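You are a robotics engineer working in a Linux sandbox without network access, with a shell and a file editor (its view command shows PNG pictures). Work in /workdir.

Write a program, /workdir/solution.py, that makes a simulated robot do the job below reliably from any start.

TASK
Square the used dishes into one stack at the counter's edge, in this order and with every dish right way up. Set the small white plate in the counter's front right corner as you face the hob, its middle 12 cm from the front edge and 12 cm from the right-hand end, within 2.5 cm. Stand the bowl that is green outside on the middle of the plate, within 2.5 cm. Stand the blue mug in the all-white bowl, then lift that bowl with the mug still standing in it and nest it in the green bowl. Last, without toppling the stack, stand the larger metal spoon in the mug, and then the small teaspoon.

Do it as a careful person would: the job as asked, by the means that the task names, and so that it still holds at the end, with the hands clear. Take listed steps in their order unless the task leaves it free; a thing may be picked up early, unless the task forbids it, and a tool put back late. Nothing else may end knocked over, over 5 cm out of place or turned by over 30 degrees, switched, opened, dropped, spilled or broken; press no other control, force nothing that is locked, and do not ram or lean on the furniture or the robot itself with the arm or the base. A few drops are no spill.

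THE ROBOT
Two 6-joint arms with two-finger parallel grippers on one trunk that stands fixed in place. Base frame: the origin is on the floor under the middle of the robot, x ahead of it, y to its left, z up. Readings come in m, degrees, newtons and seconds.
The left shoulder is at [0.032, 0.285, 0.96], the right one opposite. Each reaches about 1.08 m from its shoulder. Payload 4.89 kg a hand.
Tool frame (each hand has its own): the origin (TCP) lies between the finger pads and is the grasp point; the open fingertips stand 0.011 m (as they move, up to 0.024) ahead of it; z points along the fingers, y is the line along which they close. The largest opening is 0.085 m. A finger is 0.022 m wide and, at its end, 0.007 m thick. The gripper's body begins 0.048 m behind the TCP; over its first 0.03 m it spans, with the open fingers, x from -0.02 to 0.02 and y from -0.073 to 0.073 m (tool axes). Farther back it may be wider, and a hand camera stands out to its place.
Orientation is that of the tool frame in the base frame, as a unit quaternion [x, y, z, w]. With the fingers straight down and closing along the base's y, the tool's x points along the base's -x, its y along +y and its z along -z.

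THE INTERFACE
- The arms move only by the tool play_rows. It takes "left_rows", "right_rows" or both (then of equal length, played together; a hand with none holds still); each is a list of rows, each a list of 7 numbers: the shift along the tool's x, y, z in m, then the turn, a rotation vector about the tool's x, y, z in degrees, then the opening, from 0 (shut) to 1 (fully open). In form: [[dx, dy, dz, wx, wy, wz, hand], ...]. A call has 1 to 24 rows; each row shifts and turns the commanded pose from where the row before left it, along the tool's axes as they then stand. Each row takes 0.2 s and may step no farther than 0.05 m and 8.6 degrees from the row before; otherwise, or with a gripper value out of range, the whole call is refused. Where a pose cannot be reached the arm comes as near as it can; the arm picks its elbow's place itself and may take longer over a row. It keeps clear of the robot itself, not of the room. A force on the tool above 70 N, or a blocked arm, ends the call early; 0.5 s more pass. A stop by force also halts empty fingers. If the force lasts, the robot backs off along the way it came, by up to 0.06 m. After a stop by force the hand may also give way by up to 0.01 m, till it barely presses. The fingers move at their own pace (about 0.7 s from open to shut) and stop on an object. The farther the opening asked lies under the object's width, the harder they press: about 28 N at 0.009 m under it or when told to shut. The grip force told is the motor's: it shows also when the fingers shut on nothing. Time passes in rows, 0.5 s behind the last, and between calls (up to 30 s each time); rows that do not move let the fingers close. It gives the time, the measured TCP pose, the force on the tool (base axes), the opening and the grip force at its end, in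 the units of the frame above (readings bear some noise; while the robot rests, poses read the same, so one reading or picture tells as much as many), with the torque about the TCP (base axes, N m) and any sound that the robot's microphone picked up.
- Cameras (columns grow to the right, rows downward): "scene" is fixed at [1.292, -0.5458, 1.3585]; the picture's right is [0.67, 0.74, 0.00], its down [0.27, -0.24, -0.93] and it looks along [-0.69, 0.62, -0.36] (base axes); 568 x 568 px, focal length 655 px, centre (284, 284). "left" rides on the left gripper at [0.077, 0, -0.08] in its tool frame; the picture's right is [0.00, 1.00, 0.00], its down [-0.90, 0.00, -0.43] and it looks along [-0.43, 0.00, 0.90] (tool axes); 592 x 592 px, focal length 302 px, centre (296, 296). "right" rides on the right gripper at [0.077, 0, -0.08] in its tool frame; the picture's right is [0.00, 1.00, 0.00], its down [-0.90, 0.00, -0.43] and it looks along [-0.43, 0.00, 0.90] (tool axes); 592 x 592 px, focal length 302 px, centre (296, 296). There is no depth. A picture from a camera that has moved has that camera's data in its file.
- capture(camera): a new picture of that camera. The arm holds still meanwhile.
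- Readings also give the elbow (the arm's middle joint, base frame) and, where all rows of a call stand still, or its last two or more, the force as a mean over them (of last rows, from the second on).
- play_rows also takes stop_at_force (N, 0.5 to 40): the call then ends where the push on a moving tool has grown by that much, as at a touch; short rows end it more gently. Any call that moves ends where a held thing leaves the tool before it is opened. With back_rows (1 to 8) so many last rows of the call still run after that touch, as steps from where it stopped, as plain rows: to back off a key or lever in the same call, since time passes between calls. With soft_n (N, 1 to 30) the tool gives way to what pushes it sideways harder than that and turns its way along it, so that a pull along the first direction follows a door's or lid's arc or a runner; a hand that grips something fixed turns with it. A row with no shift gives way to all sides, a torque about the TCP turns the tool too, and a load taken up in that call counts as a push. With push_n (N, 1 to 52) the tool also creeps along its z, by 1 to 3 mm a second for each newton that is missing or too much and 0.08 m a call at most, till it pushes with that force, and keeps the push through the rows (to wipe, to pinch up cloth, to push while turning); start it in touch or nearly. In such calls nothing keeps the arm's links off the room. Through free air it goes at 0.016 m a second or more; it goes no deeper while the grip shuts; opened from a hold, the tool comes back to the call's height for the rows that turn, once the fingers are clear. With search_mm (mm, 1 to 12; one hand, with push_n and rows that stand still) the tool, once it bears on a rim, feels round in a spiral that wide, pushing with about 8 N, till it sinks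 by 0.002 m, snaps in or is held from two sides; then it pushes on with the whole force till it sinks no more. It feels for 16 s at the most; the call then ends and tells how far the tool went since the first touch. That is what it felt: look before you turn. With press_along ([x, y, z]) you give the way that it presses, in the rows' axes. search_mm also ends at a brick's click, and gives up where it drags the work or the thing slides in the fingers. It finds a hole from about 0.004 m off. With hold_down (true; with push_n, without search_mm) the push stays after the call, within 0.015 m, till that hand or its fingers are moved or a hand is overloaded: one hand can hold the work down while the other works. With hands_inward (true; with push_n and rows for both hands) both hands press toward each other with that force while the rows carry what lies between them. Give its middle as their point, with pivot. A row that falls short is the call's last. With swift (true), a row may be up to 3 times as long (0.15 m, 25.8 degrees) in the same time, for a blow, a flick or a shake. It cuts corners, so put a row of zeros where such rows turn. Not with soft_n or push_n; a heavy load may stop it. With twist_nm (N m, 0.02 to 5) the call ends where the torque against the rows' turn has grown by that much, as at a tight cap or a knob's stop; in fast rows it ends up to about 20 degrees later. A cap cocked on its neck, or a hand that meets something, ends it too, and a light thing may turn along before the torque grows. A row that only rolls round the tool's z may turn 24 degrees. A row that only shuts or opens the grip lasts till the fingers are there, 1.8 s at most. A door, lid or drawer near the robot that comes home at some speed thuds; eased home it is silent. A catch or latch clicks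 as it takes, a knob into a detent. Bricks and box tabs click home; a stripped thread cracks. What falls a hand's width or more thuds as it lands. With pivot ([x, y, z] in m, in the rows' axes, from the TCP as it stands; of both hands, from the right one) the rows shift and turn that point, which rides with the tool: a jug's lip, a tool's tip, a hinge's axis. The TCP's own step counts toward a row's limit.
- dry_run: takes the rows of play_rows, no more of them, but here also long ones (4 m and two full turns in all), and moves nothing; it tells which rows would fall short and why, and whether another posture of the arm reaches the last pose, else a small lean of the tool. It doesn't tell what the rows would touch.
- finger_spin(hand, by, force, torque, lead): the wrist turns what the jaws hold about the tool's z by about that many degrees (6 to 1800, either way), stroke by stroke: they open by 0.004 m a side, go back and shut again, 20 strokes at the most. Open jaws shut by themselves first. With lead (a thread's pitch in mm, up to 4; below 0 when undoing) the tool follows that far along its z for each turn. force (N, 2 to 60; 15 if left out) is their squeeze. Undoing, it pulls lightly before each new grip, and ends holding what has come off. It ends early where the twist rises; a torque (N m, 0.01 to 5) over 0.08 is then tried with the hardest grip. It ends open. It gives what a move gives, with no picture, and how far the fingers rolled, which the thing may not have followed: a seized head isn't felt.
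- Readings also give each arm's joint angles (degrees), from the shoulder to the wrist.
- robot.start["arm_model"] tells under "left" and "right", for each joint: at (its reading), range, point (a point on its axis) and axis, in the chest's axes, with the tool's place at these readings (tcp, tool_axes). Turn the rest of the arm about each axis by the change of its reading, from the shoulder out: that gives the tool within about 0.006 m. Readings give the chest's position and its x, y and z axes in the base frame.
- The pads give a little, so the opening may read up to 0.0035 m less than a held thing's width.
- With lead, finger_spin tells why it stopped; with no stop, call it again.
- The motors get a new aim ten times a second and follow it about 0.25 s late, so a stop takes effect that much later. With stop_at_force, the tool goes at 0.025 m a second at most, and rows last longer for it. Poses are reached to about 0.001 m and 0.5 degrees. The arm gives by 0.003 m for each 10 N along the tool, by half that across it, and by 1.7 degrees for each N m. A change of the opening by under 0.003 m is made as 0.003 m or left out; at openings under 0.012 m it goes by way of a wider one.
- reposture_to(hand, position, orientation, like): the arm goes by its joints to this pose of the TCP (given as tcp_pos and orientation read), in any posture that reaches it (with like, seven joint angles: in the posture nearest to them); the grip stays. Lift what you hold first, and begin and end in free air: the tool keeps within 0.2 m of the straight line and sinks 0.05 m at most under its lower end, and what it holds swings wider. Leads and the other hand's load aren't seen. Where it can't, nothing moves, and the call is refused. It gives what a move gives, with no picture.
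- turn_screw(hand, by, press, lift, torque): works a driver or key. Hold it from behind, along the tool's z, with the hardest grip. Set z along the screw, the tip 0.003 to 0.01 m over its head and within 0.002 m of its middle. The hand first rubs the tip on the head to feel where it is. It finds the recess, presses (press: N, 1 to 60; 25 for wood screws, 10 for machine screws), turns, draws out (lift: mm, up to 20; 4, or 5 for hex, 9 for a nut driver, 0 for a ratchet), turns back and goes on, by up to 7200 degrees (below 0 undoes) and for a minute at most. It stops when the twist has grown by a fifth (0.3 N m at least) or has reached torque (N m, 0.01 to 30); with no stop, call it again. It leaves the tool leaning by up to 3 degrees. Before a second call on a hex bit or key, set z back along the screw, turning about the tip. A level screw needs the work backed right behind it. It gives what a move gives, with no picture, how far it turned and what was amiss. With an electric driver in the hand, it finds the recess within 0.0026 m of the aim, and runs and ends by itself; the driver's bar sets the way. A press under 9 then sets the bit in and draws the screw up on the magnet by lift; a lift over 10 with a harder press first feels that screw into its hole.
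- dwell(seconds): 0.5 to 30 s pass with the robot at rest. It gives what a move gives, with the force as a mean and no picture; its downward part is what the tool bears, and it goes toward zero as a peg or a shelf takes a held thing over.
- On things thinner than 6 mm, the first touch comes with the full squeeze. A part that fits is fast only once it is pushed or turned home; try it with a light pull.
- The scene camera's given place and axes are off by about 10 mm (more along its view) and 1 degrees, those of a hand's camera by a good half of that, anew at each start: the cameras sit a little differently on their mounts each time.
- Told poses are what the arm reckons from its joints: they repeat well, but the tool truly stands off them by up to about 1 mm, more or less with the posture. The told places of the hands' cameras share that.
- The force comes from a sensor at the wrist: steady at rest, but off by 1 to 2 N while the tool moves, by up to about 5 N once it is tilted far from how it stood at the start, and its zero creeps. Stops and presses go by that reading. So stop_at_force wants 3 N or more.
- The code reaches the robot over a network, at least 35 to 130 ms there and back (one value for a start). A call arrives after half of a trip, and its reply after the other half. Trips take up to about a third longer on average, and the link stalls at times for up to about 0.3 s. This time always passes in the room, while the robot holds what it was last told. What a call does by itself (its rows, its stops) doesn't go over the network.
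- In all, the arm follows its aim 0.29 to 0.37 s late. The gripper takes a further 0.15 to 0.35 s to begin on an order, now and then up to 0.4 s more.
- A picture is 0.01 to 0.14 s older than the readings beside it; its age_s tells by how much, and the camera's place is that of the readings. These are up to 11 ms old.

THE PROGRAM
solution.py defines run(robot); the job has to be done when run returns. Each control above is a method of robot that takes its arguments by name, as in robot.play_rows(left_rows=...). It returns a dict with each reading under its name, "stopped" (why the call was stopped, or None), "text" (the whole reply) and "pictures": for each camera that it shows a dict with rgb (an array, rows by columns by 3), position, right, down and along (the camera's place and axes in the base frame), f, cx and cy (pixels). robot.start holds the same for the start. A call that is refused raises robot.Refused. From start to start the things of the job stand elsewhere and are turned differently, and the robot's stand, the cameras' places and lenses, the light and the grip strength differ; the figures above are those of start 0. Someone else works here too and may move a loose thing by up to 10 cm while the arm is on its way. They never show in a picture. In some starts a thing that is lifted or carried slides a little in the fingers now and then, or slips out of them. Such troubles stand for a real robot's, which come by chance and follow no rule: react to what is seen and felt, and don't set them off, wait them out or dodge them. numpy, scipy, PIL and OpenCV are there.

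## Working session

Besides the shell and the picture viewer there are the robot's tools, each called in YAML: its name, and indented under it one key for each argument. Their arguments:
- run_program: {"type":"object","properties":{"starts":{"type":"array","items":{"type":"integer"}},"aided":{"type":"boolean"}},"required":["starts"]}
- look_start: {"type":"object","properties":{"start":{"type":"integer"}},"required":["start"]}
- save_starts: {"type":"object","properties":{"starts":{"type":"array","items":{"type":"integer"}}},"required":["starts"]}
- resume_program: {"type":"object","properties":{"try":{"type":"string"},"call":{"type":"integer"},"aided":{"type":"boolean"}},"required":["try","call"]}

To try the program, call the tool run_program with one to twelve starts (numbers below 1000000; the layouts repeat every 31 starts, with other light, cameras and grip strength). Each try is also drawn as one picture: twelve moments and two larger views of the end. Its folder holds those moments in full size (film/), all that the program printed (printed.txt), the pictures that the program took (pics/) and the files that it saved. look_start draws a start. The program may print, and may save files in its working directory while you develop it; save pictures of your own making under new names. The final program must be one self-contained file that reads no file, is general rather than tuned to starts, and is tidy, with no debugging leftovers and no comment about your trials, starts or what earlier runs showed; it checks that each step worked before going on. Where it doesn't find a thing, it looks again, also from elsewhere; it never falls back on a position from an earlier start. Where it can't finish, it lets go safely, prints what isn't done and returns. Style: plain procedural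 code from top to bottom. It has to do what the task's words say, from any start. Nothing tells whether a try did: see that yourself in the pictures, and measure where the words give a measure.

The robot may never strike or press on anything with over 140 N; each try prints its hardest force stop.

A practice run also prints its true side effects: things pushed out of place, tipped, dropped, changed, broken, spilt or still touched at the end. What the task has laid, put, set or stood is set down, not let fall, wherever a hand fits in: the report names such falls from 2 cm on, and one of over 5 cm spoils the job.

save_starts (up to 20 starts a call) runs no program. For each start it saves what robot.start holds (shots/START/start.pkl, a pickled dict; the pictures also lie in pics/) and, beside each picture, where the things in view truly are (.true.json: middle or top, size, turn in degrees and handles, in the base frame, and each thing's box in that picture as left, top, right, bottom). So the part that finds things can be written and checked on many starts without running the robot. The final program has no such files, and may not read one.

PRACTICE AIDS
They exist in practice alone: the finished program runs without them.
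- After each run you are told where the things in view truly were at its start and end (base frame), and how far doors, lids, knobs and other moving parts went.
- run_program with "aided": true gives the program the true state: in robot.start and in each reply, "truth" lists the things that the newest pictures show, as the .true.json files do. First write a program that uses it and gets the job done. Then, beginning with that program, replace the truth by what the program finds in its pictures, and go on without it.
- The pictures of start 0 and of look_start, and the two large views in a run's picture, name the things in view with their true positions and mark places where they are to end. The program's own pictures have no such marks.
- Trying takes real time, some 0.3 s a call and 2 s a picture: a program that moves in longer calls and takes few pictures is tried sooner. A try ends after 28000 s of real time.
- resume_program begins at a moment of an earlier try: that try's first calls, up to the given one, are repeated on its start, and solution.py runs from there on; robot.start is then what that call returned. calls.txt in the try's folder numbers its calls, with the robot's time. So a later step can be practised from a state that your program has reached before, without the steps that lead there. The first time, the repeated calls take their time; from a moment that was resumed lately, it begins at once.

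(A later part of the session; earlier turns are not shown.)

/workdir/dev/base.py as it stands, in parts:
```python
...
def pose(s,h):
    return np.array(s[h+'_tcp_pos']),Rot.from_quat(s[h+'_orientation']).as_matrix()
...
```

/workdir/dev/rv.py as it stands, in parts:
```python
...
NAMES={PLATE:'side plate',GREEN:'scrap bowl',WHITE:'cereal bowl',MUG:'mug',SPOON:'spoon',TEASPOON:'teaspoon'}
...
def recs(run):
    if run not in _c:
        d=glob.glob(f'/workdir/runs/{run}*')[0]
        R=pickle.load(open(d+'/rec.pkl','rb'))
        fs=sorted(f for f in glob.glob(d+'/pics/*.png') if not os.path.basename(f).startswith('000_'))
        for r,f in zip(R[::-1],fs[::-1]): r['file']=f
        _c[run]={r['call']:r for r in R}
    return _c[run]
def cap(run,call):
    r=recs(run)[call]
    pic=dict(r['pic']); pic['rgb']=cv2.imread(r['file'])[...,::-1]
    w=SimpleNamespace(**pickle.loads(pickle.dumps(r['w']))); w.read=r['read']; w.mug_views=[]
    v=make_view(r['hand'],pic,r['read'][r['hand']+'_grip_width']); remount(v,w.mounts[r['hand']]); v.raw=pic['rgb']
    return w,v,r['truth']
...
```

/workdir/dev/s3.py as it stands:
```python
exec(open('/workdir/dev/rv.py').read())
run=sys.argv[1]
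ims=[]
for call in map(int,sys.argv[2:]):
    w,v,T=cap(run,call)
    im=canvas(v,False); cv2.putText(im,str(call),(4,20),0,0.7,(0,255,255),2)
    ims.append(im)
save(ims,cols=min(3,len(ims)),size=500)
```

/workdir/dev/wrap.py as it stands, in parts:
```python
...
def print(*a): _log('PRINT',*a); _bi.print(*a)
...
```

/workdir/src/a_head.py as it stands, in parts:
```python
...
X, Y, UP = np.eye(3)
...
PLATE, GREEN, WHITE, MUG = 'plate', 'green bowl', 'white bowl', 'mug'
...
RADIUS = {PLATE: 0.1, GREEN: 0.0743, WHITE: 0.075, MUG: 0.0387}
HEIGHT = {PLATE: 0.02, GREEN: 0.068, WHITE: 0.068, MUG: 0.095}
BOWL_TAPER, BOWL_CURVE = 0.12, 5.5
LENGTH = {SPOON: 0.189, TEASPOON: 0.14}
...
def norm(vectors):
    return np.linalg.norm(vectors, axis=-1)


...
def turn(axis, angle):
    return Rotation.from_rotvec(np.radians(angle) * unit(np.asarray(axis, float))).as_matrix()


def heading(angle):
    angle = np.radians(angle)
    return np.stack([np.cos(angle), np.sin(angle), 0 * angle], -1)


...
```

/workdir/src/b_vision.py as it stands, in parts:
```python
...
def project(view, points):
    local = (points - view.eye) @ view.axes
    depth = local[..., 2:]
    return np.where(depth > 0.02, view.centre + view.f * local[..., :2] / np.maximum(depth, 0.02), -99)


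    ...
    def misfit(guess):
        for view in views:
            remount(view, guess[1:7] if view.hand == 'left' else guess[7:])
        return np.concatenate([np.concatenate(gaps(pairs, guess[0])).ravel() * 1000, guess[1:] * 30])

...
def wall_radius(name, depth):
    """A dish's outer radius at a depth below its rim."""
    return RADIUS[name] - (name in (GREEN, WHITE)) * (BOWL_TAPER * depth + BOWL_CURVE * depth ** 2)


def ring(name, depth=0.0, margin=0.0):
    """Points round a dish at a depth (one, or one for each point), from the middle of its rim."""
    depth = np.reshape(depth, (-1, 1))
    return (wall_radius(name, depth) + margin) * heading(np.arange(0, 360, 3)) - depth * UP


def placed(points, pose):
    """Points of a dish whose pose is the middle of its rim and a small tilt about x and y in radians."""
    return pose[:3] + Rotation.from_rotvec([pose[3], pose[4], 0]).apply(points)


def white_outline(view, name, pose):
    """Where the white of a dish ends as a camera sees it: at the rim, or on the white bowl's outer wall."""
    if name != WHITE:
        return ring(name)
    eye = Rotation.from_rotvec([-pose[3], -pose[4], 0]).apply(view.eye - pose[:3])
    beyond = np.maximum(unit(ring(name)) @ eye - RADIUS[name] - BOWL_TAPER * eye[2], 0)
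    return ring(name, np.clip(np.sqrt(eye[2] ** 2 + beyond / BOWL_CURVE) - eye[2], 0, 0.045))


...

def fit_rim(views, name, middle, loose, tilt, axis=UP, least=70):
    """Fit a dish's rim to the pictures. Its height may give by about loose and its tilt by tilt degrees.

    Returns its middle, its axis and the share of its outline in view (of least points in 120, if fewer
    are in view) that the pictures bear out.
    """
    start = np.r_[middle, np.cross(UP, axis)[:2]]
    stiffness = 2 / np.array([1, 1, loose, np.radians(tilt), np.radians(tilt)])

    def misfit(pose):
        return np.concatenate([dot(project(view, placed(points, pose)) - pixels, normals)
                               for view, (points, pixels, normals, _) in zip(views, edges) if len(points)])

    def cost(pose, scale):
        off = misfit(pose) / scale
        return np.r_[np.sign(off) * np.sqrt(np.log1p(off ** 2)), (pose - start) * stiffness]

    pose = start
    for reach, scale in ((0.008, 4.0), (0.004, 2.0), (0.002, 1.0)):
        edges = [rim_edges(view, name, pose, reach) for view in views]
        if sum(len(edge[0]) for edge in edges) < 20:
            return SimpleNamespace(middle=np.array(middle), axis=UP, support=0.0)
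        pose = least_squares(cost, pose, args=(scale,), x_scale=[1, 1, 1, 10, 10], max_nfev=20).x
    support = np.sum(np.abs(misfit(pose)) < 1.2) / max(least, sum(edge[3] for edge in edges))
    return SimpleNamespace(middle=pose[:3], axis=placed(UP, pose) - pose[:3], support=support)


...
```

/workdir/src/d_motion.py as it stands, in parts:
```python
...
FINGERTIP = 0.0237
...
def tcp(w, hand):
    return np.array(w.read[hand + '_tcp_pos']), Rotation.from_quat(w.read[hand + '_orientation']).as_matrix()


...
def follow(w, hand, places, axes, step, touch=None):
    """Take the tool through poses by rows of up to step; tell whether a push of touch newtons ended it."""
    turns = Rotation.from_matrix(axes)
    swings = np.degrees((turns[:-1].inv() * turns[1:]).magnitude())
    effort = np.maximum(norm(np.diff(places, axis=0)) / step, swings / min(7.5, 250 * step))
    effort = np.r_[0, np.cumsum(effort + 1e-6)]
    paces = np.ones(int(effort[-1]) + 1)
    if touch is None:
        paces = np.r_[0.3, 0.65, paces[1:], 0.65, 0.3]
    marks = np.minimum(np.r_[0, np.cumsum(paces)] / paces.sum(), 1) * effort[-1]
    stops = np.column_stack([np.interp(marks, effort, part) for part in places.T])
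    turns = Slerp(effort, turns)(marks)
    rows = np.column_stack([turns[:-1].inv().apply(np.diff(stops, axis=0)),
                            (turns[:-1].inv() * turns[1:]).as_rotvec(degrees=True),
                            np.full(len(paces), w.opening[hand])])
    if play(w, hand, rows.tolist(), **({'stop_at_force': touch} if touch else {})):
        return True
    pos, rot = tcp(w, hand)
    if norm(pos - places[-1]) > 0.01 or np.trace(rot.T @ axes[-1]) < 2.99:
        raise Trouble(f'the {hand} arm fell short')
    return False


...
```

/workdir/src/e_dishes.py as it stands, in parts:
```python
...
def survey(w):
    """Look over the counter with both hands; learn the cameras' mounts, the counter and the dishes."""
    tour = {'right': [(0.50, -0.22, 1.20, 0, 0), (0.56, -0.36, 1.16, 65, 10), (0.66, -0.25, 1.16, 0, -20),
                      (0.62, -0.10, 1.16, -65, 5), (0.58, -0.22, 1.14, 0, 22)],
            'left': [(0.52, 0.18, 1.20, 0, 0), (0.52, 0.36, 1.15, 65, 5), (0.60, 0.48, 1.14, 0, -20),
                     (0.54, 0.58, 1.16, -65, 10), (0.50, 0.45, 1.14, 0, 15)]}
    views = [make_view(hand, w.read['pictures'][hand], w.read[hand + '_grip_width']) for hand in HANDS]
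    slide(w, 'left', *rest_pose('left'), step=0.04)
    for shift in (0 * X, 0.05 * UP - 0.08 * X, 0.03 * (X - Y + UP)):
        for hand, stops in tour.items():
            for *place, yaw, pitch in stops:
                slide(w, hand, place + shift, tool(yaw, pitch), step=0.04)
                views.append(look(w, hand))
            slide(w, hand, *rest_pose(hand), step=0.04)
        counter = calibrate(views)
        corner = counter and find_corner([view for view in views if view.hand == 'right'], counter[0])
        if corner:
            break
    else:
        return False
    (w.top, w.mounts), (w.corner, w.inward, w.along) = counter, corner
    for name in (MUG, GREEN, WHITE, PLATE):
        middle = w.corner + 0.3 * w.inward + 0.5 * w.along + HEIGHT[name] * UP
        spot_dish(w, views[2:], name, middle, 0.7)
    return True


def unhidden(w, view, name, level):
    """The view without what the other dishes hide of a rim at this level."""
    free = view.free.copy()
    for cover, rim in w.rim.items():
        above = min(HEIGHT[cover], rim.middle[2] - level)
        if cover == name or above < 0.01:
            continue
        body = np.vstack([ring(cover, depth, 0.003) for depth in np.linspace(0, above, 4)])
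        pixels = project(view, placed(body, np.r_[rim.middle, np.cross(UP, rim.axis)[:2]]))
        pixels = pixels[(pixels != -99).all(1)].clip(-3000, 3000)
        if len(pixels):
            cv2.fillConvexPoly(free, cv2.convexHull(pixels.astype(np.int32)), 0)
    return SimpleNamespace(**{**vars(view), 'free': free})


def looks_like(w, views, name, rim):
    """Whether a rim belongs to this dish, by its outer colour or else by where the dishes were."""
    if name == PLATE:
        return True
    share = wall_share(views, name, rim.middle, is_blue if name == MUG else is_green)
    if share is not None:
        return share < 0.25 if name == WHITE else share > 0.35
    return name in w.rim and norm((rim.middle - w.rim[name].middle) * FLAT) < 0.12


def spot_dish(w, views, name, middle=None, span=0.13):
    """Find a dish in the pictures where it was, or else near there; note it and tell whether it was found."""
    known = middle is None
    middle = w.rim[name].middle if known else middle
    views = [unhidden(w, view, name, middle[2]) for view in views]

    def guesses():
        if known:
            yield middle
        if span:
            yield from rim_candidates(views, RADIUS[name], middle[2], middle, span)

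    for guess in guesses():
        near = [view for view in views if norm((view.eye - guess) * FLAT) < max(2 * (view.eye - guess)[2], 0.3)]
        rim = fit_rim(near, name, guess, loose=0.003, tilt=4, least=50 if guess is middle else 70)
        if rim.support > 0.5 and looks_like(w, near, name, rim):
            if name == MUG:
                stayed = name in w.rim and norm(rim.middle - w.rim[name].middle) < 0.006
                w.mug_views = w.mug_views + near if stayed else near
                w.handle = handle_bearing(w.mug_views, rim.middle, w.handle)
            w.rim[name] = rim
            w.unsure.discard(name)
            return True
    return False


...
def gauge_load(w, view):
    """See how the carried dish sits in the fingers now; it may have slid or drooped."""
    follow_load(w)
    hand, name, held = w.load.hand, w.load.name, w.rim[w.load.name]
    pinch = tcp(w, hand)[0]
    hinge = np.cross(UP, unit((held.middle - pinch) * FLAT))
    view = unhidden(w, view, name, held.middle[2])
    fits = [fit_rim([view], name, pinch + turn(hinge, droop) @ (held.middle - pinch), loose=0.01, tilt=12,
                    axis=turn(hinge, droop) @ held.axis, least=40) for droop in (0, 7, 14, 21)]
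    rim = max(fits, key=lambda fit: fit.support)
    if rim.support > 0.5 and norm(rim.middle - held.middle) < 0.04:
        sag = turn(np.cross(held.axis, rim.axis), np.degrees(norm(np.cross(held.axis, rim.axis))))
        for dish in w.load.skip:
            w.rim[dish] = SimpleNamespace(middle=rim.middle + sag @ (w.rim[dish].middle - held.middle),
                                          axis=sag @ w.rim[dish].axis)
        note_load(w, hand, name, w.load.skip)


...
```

```bash
cd /workdir; grep -E " X |stopped|slipp|Error|real" runs/019*/log.txt | cut -c1-150
```

```text
[253]    X before [-5.4  0.7 50. ] [-21.5   0.4  38.7] yaw 116.0 tilt 18 w 0.0253 gf 0.1
[258]    X grip 0.000 [10.6  0.3 30.7] [-5.1  0.9 19.7] yaw 118.0 tilt 18 w 0.0073 gf 36.4
[260]    X lift [10.4  0.5 30.4] [-5.3  1.1 19.4] yaw 118.0 tilt 18 w 0.0073 gf 37.9
[261] the left arm was stopped
[264]    X before [-59.9 -35.1  42.5] [-76.1 -35.8  31.2] yaw 112.0 tilt 13 w 0.026 gf 0.0
[269]    X grip 0.045 [10.   0.7 29.9] [-5.9  0.4 18.8] yaw 110.0 tilt 13 w 0.0073 gf 33.5
[271]    X lift [ 9.9  0.5 29.7] [-5.9  0.3 18.6] yaw 110.0 tilt 13 w 0.0073 gf 34.0
[272] the left arm was stopped
[276]    X before [-64.5 -19.3  38.8] [-79.6 -24.5  28.3] yaw 95.0 tilt 13 w 0.0255 gf 0.1
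[281]    X grip 0.000 [10.   1.4 30.1] [-5.6  0.9 19.2] yaw 92.0 tilt 13 w 0.0073 gf 36.5
[283]    X lift [10.   1.6 29.9] [-5.5  1.  19. ] yaw 92.0 tilt 13 w 0.0073 gf 37.6
[286]    X move [10.1  1.4 29.6] [-5.4  0.8 18.7] yaw 91.0 tilt 19 w 0.0073 gf 37.3
[289]    X move [ 9.9  2.2 29.1] [-6.2  0.6 19. ] yaw 91.0 tilt 20 w 0.0073 gf 37.3
[292]    X move [10.3  1.5 29.1] [-5.8  0.9 19. ] yaw 91.0 tilt 20 w 0.0073 gf 37.3
[295]    X move [10.6  2.  29.4] [-6.3  0.4 18.8] yaw 91.0 tilt 20 w 0.0073 gf 37.3
[298]    X move [ 9.7  1.5 29.9] [-5.9  0.9 19. ] yaw 91.0 tilt 20 w 0.0073 gf 37.6
[302]    X before [-19.2   6.3  71.7] [-34.7   4.6  60.9] yaw 91.0 tilt 18 w 0.026 gf 0.0
[307]    X grip 0.045 [10.1 -0.2 30.6] [-5.5  1.4 19.7] yaw 93.0 tilt 18 w 0.0073 gf 33.8
[309]    X lift [10.4 -0.3 30.2] [-5.2  0.4 19.3] yaw 93.0 tilt 18 w 0.0073 gf 33.6
[312]    X move [10.7 -0.3 31. ] [-5.6  1.3 19.5] yaw 93.0 tilt 18 w 0.0073 gf 33.6
[315]    X move [10.4 -0.2 30.9] [-5.2  0.5 19.9] yaw 94.0 tilt 18 w 0.0073 gf 34.1
[318]    X move [10.7 -0.3 30.7] [-4.8  1.4 19.8] yaw 94.0 tilt 18 w 0.0073 gf 33.8
[321]    X move [10.8 -0.  30.4] [-5.6  0.6 18.9] yaw 94.0 tilt 18 w 0.0073 gf 33.3
[324]    X move [10.8  0.5 30.3] [-6.1  1.1 19.6] yaw 94.0 tilt 19 w 0.0073 gf 33.3
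[328]    X before [-18.7   1.4  71.4] [-34.4   2.2  60.6] yaw 93.0 tilt 18 w 0.026 gf 0.1
[333]    X grip 0.030 [10.6 -0.5 30.7] [-5.   0.4 19.8] yaw 95.0 tilt 17 w 0.0073 gf 35.7
[335]    X lift [11.1  0.6 30.6] [-5.3  0.5 19.1] yaw 95.0 tilt 17 w 0.0073 gf 35.7
[338]    X move [10.   0.2 30.3] [-5.6  1.2 19.4] yaw 95.0 tilt 18 w 0.0073 gf 35.7
[341]    X move [10.4 -0.3 30.5] [-5.3  0.7 19.6] yaw 95.0 tilt 18 w 0.0073 gf 35.6
[344]    X move [10.2  0.3 30.8] [-5.4  1.3 19.9] yaw 96.0 tilt 18 w 0.0073 gf 35.5
[347]    X move [10.5  0.2 29.9] [-5.7  1.2 19.8] yaw 96.0 tilt 18 w 0.0073 gf 35.8
[350]    X move [11.  -0.  30.1] [-5.2  0.9 20. ] yaw 96.0 tilt 18 w 0.0073 gf 35.7
[354]    X before [-17.3  -0.2  72.3] [-32.8   0.9  61.3] yaw 95.0 tilt 18 w 0.026 gf 0.0
[359]    X grip 0.000 [10.6  0.5 30.6] [-5.9  0.8 19.1] yaw 97.0 tilt 16 w 0.0073 gf 38.1
[361]    X lift [10.3  0.6 30.7] [-6.1  0.8 19.1] yaw 97.0 tilt 16 w 0.0073 gf 37.6
[363] the left arm was stopped
[366] real time 1338
```

```bash
cd /workdir; f() { grep -v -E "MOVED (oni|tom|chi|tur|car|pot|gar)" | cut -c1-150; }; sed -n '7,20p' runs/018_start5/log.txt | f; echo ...; sed -n '/PLAN teasp/,$p' runs/018_start5/log.txt | f | head -60; echo ------; sed -n '1,/PLAN plate/p' runs/018_start6/log.txt | f;  python3 dev/s3.py 018_start4 125 127 129 123
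```

```text
[23] spot plate True sup [0.99] [534.5 -69.9 930.9] tilt 0.3 err[-0.5  0.1  0.9] T(yaw -90 tilt 0) 
[23] PLAN plate right az -80 z [-1.5  8.5 -5. ] spin 0
[25] spot plate True sup [1.0] [534.9 -70.1 930.9] tilt 0.2 err[-0.1 -0.1  0.9] T(yaw -90 tilt 0) 
[26]    . right n14 [0.5605, -0.2129, 0.9522] F [-0.4, 1.5, 2.1] w 0.016 gf 0.0 in row 13 (right hand): TOUCH; the
[26] PRINT Trying again: something is in the way of the plate.
[27]    . right n3 [0.5602, -0.2126, 0.9532] F [-0.2, 1.9, 2.7] w 0.0187 gf 0.0 
[28] PLAN plate right az -90 z [ 0.   8.7 -5. ] spin 0
[31] MOVED side plate [535. -70. 920.] -> [ 555. -164.  920.] tilt 0
[31] spot plate True sup [0.26, 0.84] [ 554.2 -164.1  931.1] tilt 0.4 err[-0.8 -0.1  1.1] T(yaw -91 tilt 0) 
[31] PLAN plate right az -100 z [ 1.5  8.5 -5. ] spin 0
[33] spot plate True sup [1.0] [ 554.5 -164.2  931. ] tilt 0.4 err[-0.5 -0.2  1. ] T(yaw -91 tilt 0) 
[34]    . right n14 [0.5302, -0.3063, 0.9391] F [0.9, 0.8, 1.0] w 0.0165 gf 0.0 
[35] spot plate True sup [1.0] [ 554.9 -162.3  930.8] tilt 0.5 err[-0.1  1.7  0.8] T(yaw -91 tilt 0) 
[36]    . right n9 [0.5369, -0.2648, 0.9379] F [0.4, 0.5, 0.3] w 0.0165 gf 0.0 
...
[120] PLAN teaspoon ('left', (35, 0))
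[123] spoon teaspoon True score 0.69 [648.7 394.7 910.8] yaw -84 [0.9 1.1] T(yaw -84 tilt 0)
[125] spoon teaspoon True score 0.73 [648.1 394.9 910.8] yaw -84 [0.7 1.3] T(yaw -84 tilt 0)
[126]    . left n4 [0.653, 0.3502, 0.9447] F [0.0, -0.8, 3.4] w 0.0253 gf 0.1 
[127]    . left n7 [0.6526, 0.3507, 0.936] F [-0.2, 0.2, 3.0] w 0.0253 gf 0.0 in row 7 (left hand): TOUCH; the c
[128]    . left n3 [0.6528, 0.3508, 0.9363] F [0.0, -0.3, 4.1] w 0.0073 gf 28.8 
[129]    . left n7 [0.6528, 0.3514, 0.9612] F [-0.2, 0.3, 1.3] w 0.0073 gf 28.9 
[129] PLAN upright (-20, 35)
[129] route left zmax 1.169 zmed 1.065 n 51
[130]    . left n24 [0.5672, -0.0707, 1.0934] F [-0.8, 0.5, 0.6] w 0.0073 gf 28.8 
[131]    . left n14 [0.5158, -0.3203, 1.1718] F [-1.0, 0.5, 1.6] w 0.0073 gf 28.4 
[132] gauge teaspoon tip [70.4 -0.  68. ] mid [11.1 -0.  30.6] true [11.   0.3 30.8] T(yaw -170 tilt 78)
[132] spot mug True sup [0.81] [ 526.  -335.7 1047. ] tilt 8.8 err[ 8.2 -6.  -1.5] T(yaw 46 tilt 9) handle 52
[133]    . left n6 [0.5327, -0.3258, 1.1695] F [-1.0, 0.6, 1.6] w 0.0073 gf 28.7 
[134]    . left n13 [0.533, -0.3253, 1.1151] F [-1.3, -0.2, 0.7] w 0.0073 gf 28.6 in row 13 (left hand): TOUCH; the 
[135]    . left n10 [0.5325, -0.3262, 1.1697] F [-2.2, 0.2, 1.6] w 0.0073 gf 28.5 
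[136] gauge teaspoon tip [71.2 -0.  68.5] mid [12.  -0.  31.1] true [11.2  0.  30.8] T(yaw -171 tilt 78)
[136] spot mug True sup [0.89] [ 525.8 -335.8 1047. ] tilt 8.9 err[ 8.2 -6.4 -1.5] T(yaw 45 tilt 9) handle 56
[137]    . left n4 [0.5331, -0.3252, 1.1698] F [-1.9, 0.2, 1.5] w 0.0073 gf 29.1 
[138]    . left n12 [0.5322, -0.3257, 1.1106] F [-1.4, 2.1, 3.4] w 0.0073 gf 29.2 
[139]    . left n22 [0.5312, -0.3258, 1.1098] F [-1.5, 0.3, 1.3] w 0.0073 gf 28.9 in row 3 (left hand): TOUCH; the c
[140]    . left n11 [0.5323, -0.3264, 1.1696] F [-1.7, 0.1, 0.4] w 0.0073 gf 28.7 
[141] gauge teaspoon tip [70.8 -0.  67.3] mid [11.3 -0.  30.4] true [11.2  0.4 30.7] T(yaw -170 tilt 79)
[141] spot mug True sup [0.88] [ 525.6 -336.1 1047.1] tilt 8.9 err[ 8.  -6.7 -1.4] T(yaw 45 tilt 9) handle 56
[142]    . left n4 [0.5322, -0.3265, 1.1695] F [-1.8, -0.3, 0.5] w 0.0073 gf 28.8 
[143]    . left n13 [0.5326, -0.3257, 1.1084] F [-1.5, 0.3, 1.6] w 0.0073 gf 28.8 
[144]    . left n21 [0.531, -0.3242, 1.103] F [-1.7, -0.1, 1.9] w 0.0073 gf 28.8 in row 4 (left hand): TOUCH; the c
[145]    . left n12 [0.5318, -0.326, 1.17] F [-1.1, 0.1, 1.4] w 0.0073 gf 28.5 
[145] PRINT Trying again: the teaspoon does not go into the mug.
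[145] route left zmax 1.222 zmed 1.068 n 51
[146]    . left n24 [0.6006, 0.0549, 1.0539] F [-1.1, 0.2, 0.8] w 0.0073 gf 28.7 
[147]    . left n17 [0.6524, 0.3499, 0.9636] F [-0.1, 0.7, 2.8] w 0.0073 gf 29.0 
[148]    . left n10 [0.6531, 0.3505, 0.9367] F [-0.2, 0.1, 3.9] w 0.0073 gf 28.5 
[149]    . left n3 [0.6531, 0.3505, 0.9367] F [-0.3, 0.5, 2.4] w 0.0192 gf 0.2 
[152] MOVED teaspoon [ 544. -334. 1140.] -> [656. 324. 917.] tilt 5
[152] spoon teaspoon True score 0.66 [648.3 394.8 910.8] yaw -84 [0.1 1.3] T(yaw -84 tilt 5)
[154] spoon teaspoon True score 0.68 [648.  394.7 910.8] yaw -84 [-0.6  1.1] T(yaw -84 tilt 5)
[154] PLAN teaspoon ('left', (35, 0))
[156] spoon teaspoon True score 0.69 [649.  394.4 910.8] yaw -84 [0.2 0.8] T(yaw -84 tilt 5)
[158] spoon teaspoon True score 0.75 [649.  394.5 910.8] yaw -84 [0.6 0.9] T(yaw -84 tilt 5)
[159]    . left n4 [0.6539, 0.3498, 0.9447] F [-0.5, 0.5, 1.8] w 0.0253 gf 0.1 
[160]    . left n7 [0.6547, 0.3503, 0.937] F [-0.2, 0.2, 3.0] w 0.0253 gf 0.2 in row 6 (left hand): TOUCH; the c
[161]    . left n3 [0.6547, 0.3503, 0.937] F [-0.3, 0.1, 2.4] w 0.0073 gf 28.5 
[162]    . left n7 [0.6543, 0.3503, 0.962] F [-0.4, 0.3, 0.9] w 0.0073 gf 29.1 
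[162] PLAN upright (-20, 35)
[162] route left zmax 1.169 zmed 1.066 n 51
[163]    . left n24 [0.5659, -0.0816, 1.0937] F [-2.3, -0.2, -0.6] w 0.0073 gf 28.9 
[164]    . left n13 [0.5175, -0.3189, 1.1665] F [-1.7, 0.5, 1.4] w 0.0073 gf 29.1 
[165] gauge teaspoon tip [69.5 -0.  67.4] mid [10.3 -0.  30. ] true [10.4 -0.4 31. ] T(yaw -171 tilt 79)
[165] spot mug True sup [0.82] [ 526.1 -336.  1047. ] tilt 8.7 err[ 8.6 -6.5 -1.5] T(yaw 45 tilt 9) handle 56
[166]    . left n6 [0.533, -0.3256, 1.1684] F [-2.6, 0.7, 1.9] w 0.0073 gf 28.3 
[167]    . left n13 [0.5323, -0.326, 1.1083] F [-2.6, 1.0, 2.5] w 0.0073 gf 28.7 
[168]    . left n21 [0.5313, -0.3252, 1.1035] F [-0.9, -0.3, 2.2] w 0.0073 gf 28.1 in row 4 (left hand): TOUCH; the c
[169]    . left n12 [0.5326, -0.3265, 1.1677] F [-2.1, 0.3, 1.3] w 0.0073 gf 29.0 
[170] gauge teaspoon tip [70.  -0.  66.8] mid [10.5 -0.  29.9] true [10.7  0.6 31.3] T(yaw -169 tilt 80)
[170] spot mug True sup [0.9] [ 525.6 -336.  1047.2] tilt 8.8 err[ 7.  -6.5 -1.3] T(yaw 45 tilt 9) handle 56
[171]    . left n4 [0.5317, -0.326, 1.1686] F [-1.7, 0.6, 2.2] w 0.0073 gf 28.7 
[172]    . left n13 [0.5322, -0.3255, 1.1076] F [-1.7, 0.7, 2.1] w 0.0073 gf 28.8 
[173]    . left n21 [0.5198, -0.3176, 1.0594] F [-2.2, 0.8, 2.5] w 0.0073 gf 28.5 in row 19 (left hand): TOUCH; the 
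[174]    . left n3 [0.5193, -0.3178, 1.0597] F [-3.4, -1.3, 3.4] w 0.0208 gf 0.1 
------
[23] calib (np.float64(0.9108305631163713), array([-5.6, -2.8,  9.6,  0.5,  7.7,  3.9]), array([-0. ,  2.1, 11. , 12.5,  3.3,  2.8]))
[23] corner (array([ 450. , -448. ,  910.8]), np.float64(0.0))
[23] spot mug False sup [0.27, 0.38, 0.53, 0.36, 0.44, 0.41] handle 0
[23] spot green bowl True sup [0.72, 1.0] [750.  154.4 980.3] tilt 0.5 err[-0.  -0.6  2.3] T(yaw -103 tilt 0) 
[23] spot white bowl True sup [0.97] [527.8 332.5 979. ] tilt 0.3 err[ 0.8 -0.5  1. ] T(yaw -76 tilt 0) 
[23] spot plate True sup [1.0] [ 544.8 -108.3  930.6] tilt 0.1 err[ 0.8 -0.3  0.6] T(yaw -171 tilt 0) 
[25] spot mug False sup [] handle 0
[25] spot mug False sup [0.5, 0.42, 0.18, 0.43, 0.19, 0.39] handle 0
[27] spot mug False sup [] handle 0
[27] spot mug False sup [0.17, 0.33, 0.43, 0.28, 0.49, 0.13] handle 0
[29] spot mug False sup [0.26] handle 0
[29] spot mug False sup [0.42, 0.3, 0.35, 0.28, 0.39, 0.33] handle 0
[31] spot mug False sup [] handle 0
[31] spot mug False sup [0.49, 0.33, 0.32, 0.42, 0.41, 0.38] handle 0
[35] spot mug False sup [0.34] handle 0
[35] spot mug False sup [0.33, 0.35, 0.28, 0.34, 0.32, 0.39] handle 0
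[37] spot mug False sup [] handle 0
[37] spot mug False sup [0.35, 0.38, 0.33, 0.38, 0.22, 0.27] handle 0
[40] spot mug False sup [] handle 0
[40] spot mug True sup [1.0] [ 947.9 -359.2 1006. ] tilt 0.3 err[ 1.6 -1.4  1.5] T(yaw -44 tilt 0) handle 316
[40] PLAN plate right az -70 z [-3.   8.1 -5. ] spin 0
```

View /workdir/v/a.jpg

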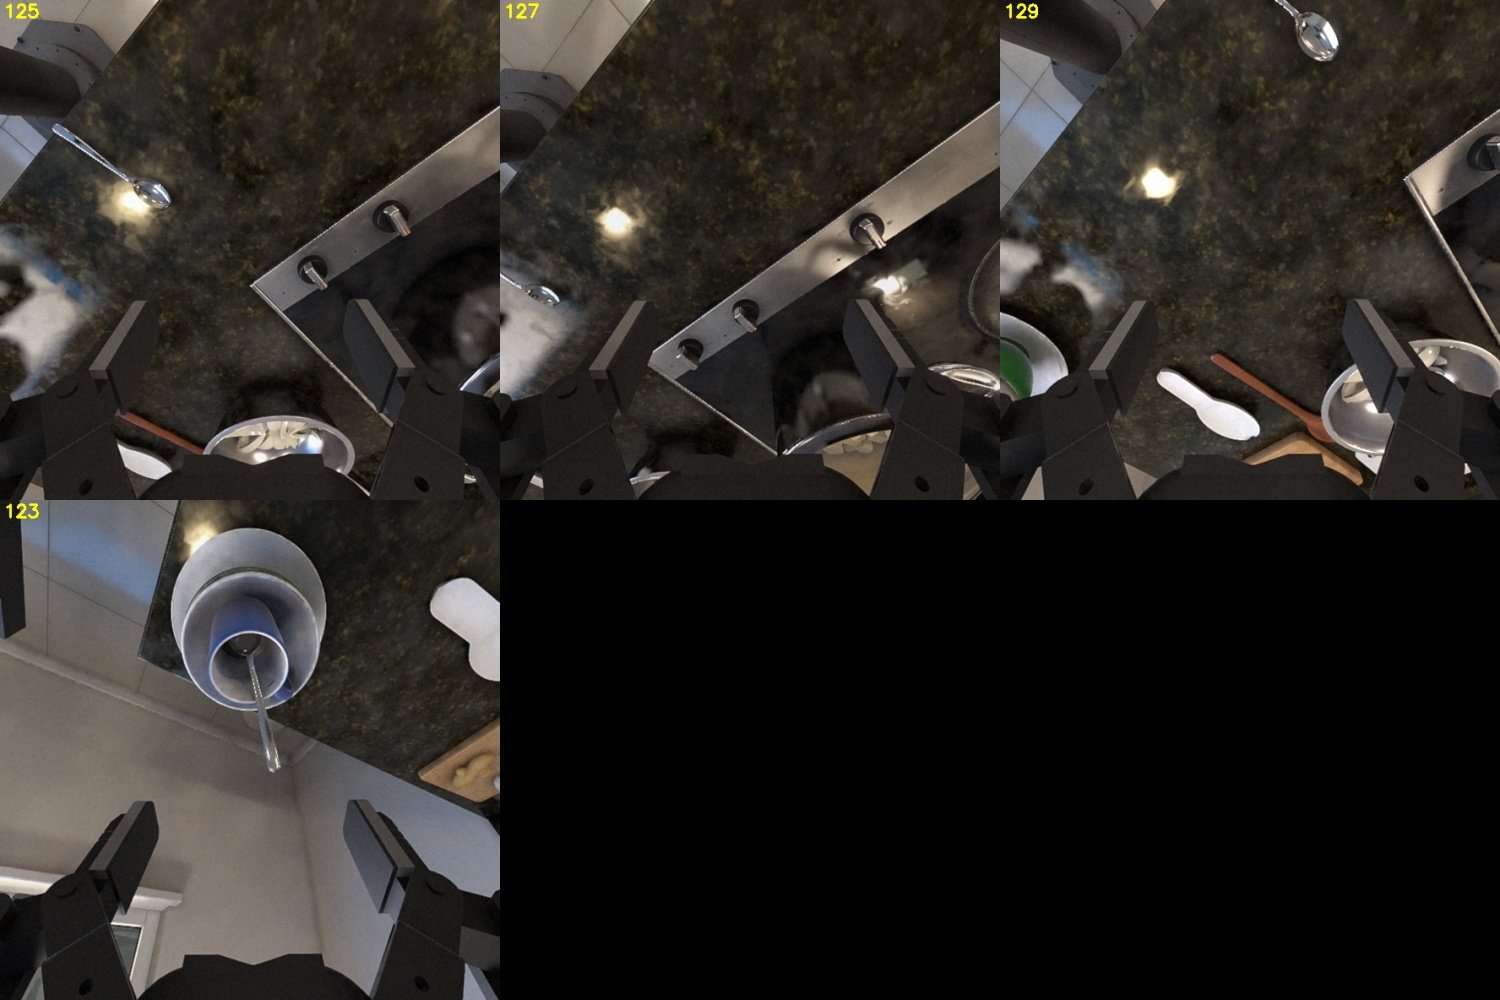

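```bash
cd /workdir; python3 - <<'E'
def sub(p,*pairs):
    s=open(p).read()
    for a,b in zip(pairs[::2],pairs[1::2]):
        assert s.count(a)==1,(p,s.count(a),a)
        s=s.replace(a,b)
    open(p,'w').write(s)
open('dev/ed.py','w').write('''def sub(p,*pairs):
    s=open(p).read()
    for a,b in zip(pairs[::2],pairs[1::2]):
        assert s.count(a)==1,(p,s.count(a),a)
        s=s.replace(a,b)
    open(p,'w').write(s)
def between(p,a,b,new):
    s=open(p).read(); i=s.index(a); j=s.index(b,i) if b else len(s); open(p,'w').write(s[:i]+new+s[j:])
A,B,C,D,E,F=['/workdir/src/'+n+'.py' for n in 'a_head b_vision c_spoons d_motion e_dishes f_stand'.split()]
''')
exec(open('dev/ed.py').read())
sub(B,'''def fit_rim(views, name, middle, loose, tilt, axis=UP, least=70):
    """Fit a dish's rim to the pictures. Its height may give by about loose and its tilt by tilt degrees.

    Returns''','''def fit_rim(views, name, middle, loose, tilt, axis=UP, least=70, pinch=None):
    """Fit a dish's rim to the pictures. Its height may give by about loose and its tilt by tilt degrees.

    The wall of a held dish is kept in the pinch of the fingers.
    Returns''',
'''    def cost(pose, scale):
        off = misfit(pose) / scale
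        return np.r_[np.sign(off) * np.sqrt(np.log1p(off ** 2)), (pose - start) * stiffness]
''','''    def off_wall(pose):
        if pinch is None:
            return 0
        point = relative(pinch, pose)
        return norm(point[:2]) - wall_radius(name, -point[2]) + WALL / 2

    def cost(pose, scale):
        off = misfit(pose) / scale
        return np.r_[np.sign(off) * np.sqrt(np.log1p(off ** 2)), (pose - start) * stiffness, off_wall(pose) * 2000]
''',
'''def white_outline(view, name, pose):''','''def relative(point, pose):
    return Rotation.from_rotvec([-pose[3], -pose[4], 0]).apply(point - pose[:3])


def white_outline(view, name, pose):''',
"eye = Rotation.from_rotvec([-pose[3], -pose[4], 0]).apply(view.eye - pose[:3])","eye = relative(view.eye, pose)")
sub(A,"BOWL_TAPER, BOWL_CURVE = 0.12, 5.5","BOWL_TAPER, BOWL_CURVE, WALL = 0.12, 5.5, 0.005")
between(E,"def unhidden(","def looks_like",'''def unhidden(w, view, name, level):
    """The view without what the other dishes hide of a rim at this level, and without the plate's rim."""
    free = view.free.copy()
    for cover, rim in w.rim.items():
        above = min(HEIGHT[cover], rim.middle[2] - level)
        body = np.vstack([ring(cover, depth, 0.003) for depth in np.linspace(0, max(above, 0), 4)])
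        pixels = project(view, placed(body, np.r_[rim.middle, np.cross(UP, rim.axis)[:2]]))
        pixels = pixels[(pixels != -99).all(1)].clip(-3000, 3000)
        if cover == name or not len(pixels):
            continue
        outline = cv2.convexHull(pixels.astype(np.int32))
        if above > 0.01:
            cv2.fillConvexPoly(free, outline, 0)
        elif cover == PLATE:
            cv2.polylines(free, [outline], True, 0, 7)
    return SimpleNamespace(**{**vars(view), 'free': free})


''')
sub(E,"        if rim.support > 0.5 and looks_like(w, near, name, rim):","        if rim.support > 0.5 and abs(rim.middle[2] - guess[2]) < 0.012 and looks_like(w, near, name, rim):",
'''    pinch = tcp(w, hand)[0]
    hinge''','''    pos, rot = tcp(w, hand)
    pinch = pos + (FINGERTIP - 0.01) * rot[:, 2]
    hinge''',
"axis=turn(hinge, droop) @ held.axis, least=40)","axis=turn(hinge, droop) @ held.axis, least=40, pinch=pinch)",
"(0.58, -0.22, 1.14, 0, 22)],","(0.72, -0.28, 1.16, 0, 15)],")
E
cat > dev/s6.py <<'E'
exec(open('/workdir/dev/rv.py').read())
def true_rim(T,n):
    t=T[NAMES[n]]; c=np.array(t['centre'])
    if n==MUG: c=c-0.019*heading(t['yaw'])
    c[2]+=HEIGHT[n]/2
    return c
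for run in sys.argv[1:]:
    R=recs(run)
    for call,r in R.items():
        L=r['w']['load']
        if L and L.name in RADIUS:
            w,v,T=cap(run,call); gauge_load(w,v); n=L.name
            pos,rot=tcp(w,L.hand); m,a=w.load.rims[n]
            print(run,call,n,'err',(w.rim[n].middle-true_rim(T,n))*1000,'tilt %.1f'%np.degrees(np.arccos(w.rim[n].axis[2])),'true',T[NAMES[n]]['tilt'],'in hand',m*1000,'same' if np.allclose(m,L.rims[n][0]) else '')
E
python3 dev/s6.py 018_start1 018_start2 018_start4 018_start5 018_start6 018_start7 016_start0 016_start3
```

```text
018_start1 46 green bowl err [ 0.  -1.3  0.3] tilt 1.5 true 2 in hand [-0.2 69.5 27.1] 
018_start1 61 mug err [ 2.8 -2.6  1.2] tilt 1.5 true 2 in hand [-0.5 36.6 -3.1] 
018_start1 76 white bowl err [ 0.1 -1.1 -0. ] tilt 2.5 true 2 in hand [ 1.3 68.8 33.1] 
018_start2 46 green bowl err [0.1 0.2 0.9] tilt 1.5 true 2 in hand [ 0.3 69.4 28.8] 
018_start2 61 mug err [1.1 1.8 3.3] tilt 2.1 true 2 in hand [ 1.1 36.8 -2.3] 
018_start2 76 white bowl err [-1.2  0.7 -0.2] tilt 5.2 true 5 in hand [  0.8 -69.9  30.6] 
018_start2 78 white bowl err [ 1.4 -2.1  0.2] tilt 1.6 true 2 in hand [  0.6 -70.1  29.9] 
018_start2 80 white bowl err [ 2.9 -1.3 -0.3] tilt 2.5 true 3 in hand [  0.6 -70.2  30.3] 
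018_start2 82 white bowl err [ 3.3  1.2 -0. ] tilt 5.6 true 6 in hand [  0.6 -70.   30.6] 
018_start2 96 mug err [ 0.8 -3.6  0. ] tilt 4.7 true 5 in hand [-2.6 36.2 -2.8] 
018_start2 98 mug err [0.8 0.9 1.9] tilt 0.6 true 1 in hand [-2.2 36.2 -2.7] 
018_start2 100 mug err [1.6 0.9 1.8] tilt 0.8 true 2 in hand [-2.4 36.1 -2.4] 
018_start2 103 mug err [1.9 0.7 2.1] tilt 1.4 true 1 in hand [-2.9 36.2 -2.5] 
018_start2 106 mug err [1.2 1.2 2. ] tilt 1.2 true 1 in hand [-2.9 36.3 -2.7] 
018_start2 143 mug err [14.4  2.6 -0.2] tilt 16.0 true 16 in hand [-4.6 36.2 -0.7] 
018_start2 145 mug err [0.7 0.5 0.3] tilt 2.2 true 1 in hand [-3.9 36.1 -0.8] 
018_start2 147 mug err [ 0.5  0.8 -0.2] tilt 1.6 true 1 in hand [-4.3 36.1 -0.6] 
018_start2 150 mug err [0.8 1.3 0.7] tilt 1.1 true 1 in hand [-4.2 36.1 -1.3] 
018_start2 153 mug err [-2.3  1.9  0.4] tilt 3.4 true 4 in hand [-3.6 36.2  0.3] 
018_start2 177 mug err [1.7 2.9 1.7] tilt 2.4 true 2 in hand [ -1.1 -36.5  -9.9] 
018_start2 179 mug err [1.5 1.4 0.4] tilt 1.1 true 2 in hand [ -0.9 -36.4  -9.5] 
018_start2 181 mug err [1.5 0.5 0.9] tilt 1.5 true 2 in hand [ -1.2 -36.5  -9.8] 
018_start2 184 mug err [1.9 1.5 1.3] tilt 1.2 true 2 in hand [ -1.7 -36.4  -9.8] 
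018_start2 187 mug err [2.  0.4 0.9] tilt 1.7 true 2 in hand [ -1.4 -36.4  -9.7] 
018_start2 204 mug err [ 2.3 -0.9  1.2] tilt 3.6 true 3 in hand [-2.4 36.5 -5.7] 
018_start2 206 mug err [ 1.  -0.3  1.4] tilt 1.1 true 1 in hand [-2.8 36.5 -5.5] 
018_start4 46 green bowl err [ 1.6 -1.3  0.4] tilt 1.6 true 1 in hand [-1.2 69.7 27.2] 
018_start4 61 mug err [ 1.8 -1.3  2.6] tilt 2.1 true 2 in hand [-2.  36.8 -4.1] 
018_start4 63 mug err [ 1.7 -1.3  1.9] tilt 1.9 true 2 in hand [-2.1 36.8 -4.3] 
018_start4 78 white bowl err [-0.5 -2.1  2. ] tilt 3.8 true 4 in hand [ 0.5 69.9 28.8] 
018_start4 80 white bowl err [ 1.5 -0.2  1.2] tilt 0.4 true 1 in hand [ 0.3 69.6 29.4] 
018_start5 55 green bowl err [0.9 0.2 0.8] tilt 1.1 true 1 in hand [ 0.1 69.7 28.2] 
018_start5 70 mug err [1.2 0.1 2.7] tilt 1.9 true 2 in hand [-2.  36.8 -4.3] 
018_start5 85 white bowl err [-0.7  0.8  0.5] tilt 1.7 true 1 in hand [-0.1 68.9 33. ] 
018_start6 63 green bowl err [ 0.5 -1.3  0.5] tilt 1.4 true 1 in hand [-2.3 69.5 27.3] 
018_start6 65 green bowl err [ 1.1 -1.7  0.7] tilt 1.5 true 1 in hand [-2.2 69.4 27.5] 
018_start6 80 mug err [-0.5 -5.5  0.9] tilt 6.9 true 7 in hand [ -2.9 -36.4  -2.3] 
018_start6 82 mug err [0.5 0.6 1.6] tilt 0.4 true 1 in hand [ -2.6 -36.4  -3.2] 
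018_start7 46 green bowl err [ 0.9 -1.2  1.6] tilt 1.2 true 1 in hand [-1.8 69.6 26.5] 
018_start7 61 mug err [ 0.5 -0.6  1.7] tilt 1.9 true 1 in hand [-0.6 36.8 -4.4] 
018_start7 77 white bowl err [0.7 0.4 0.8] tilt 1.5 true 1 in hand [ -0.8 -68.6  33.8] 
016_start0 46 green bowl err [ 0.7 -1.4 -1.3] tilt 1.3 true 1 in hand [-1.1 69.5 27.8] 
016_start0 48 green bowl err [ 0.9 -1.9 -0.4] tilt 1.4 true 1 in hand [-1.8 69.5 27.8] 
016_start0 63 mug err [ 3.  -1.2 -0.4] tilt 1.9 true 1 in hand [-0.8 36.8 -3. ] 
016_start0 78 white bowl err [ 0.3  0.5 -1. ] tilt 2.3 true 1 in hand [-1.1 68.5 35.4] 
016_start3 49 green bowl err [ 1.7 -0.9  0.1] tilt 2.6 true 2 in hand [-1.7 69.4 28. ] 
016_start3 64 mug err [ 2.5 -1.6  1.4] tilt 1.4 true 2 in hand [-1.4 36.5 -3.6] 
016_start3 79 white bowl err [ 0.7 -0.8  0.2] tilt 4.4 true 4 in hand [ 0.2 69.  32.3] 
016_start3 81 white bowl err [ 1.4  2.1 -0.6] tilt 0.3 true 2 in hand [ 0.2 69.2 32.4] 
```

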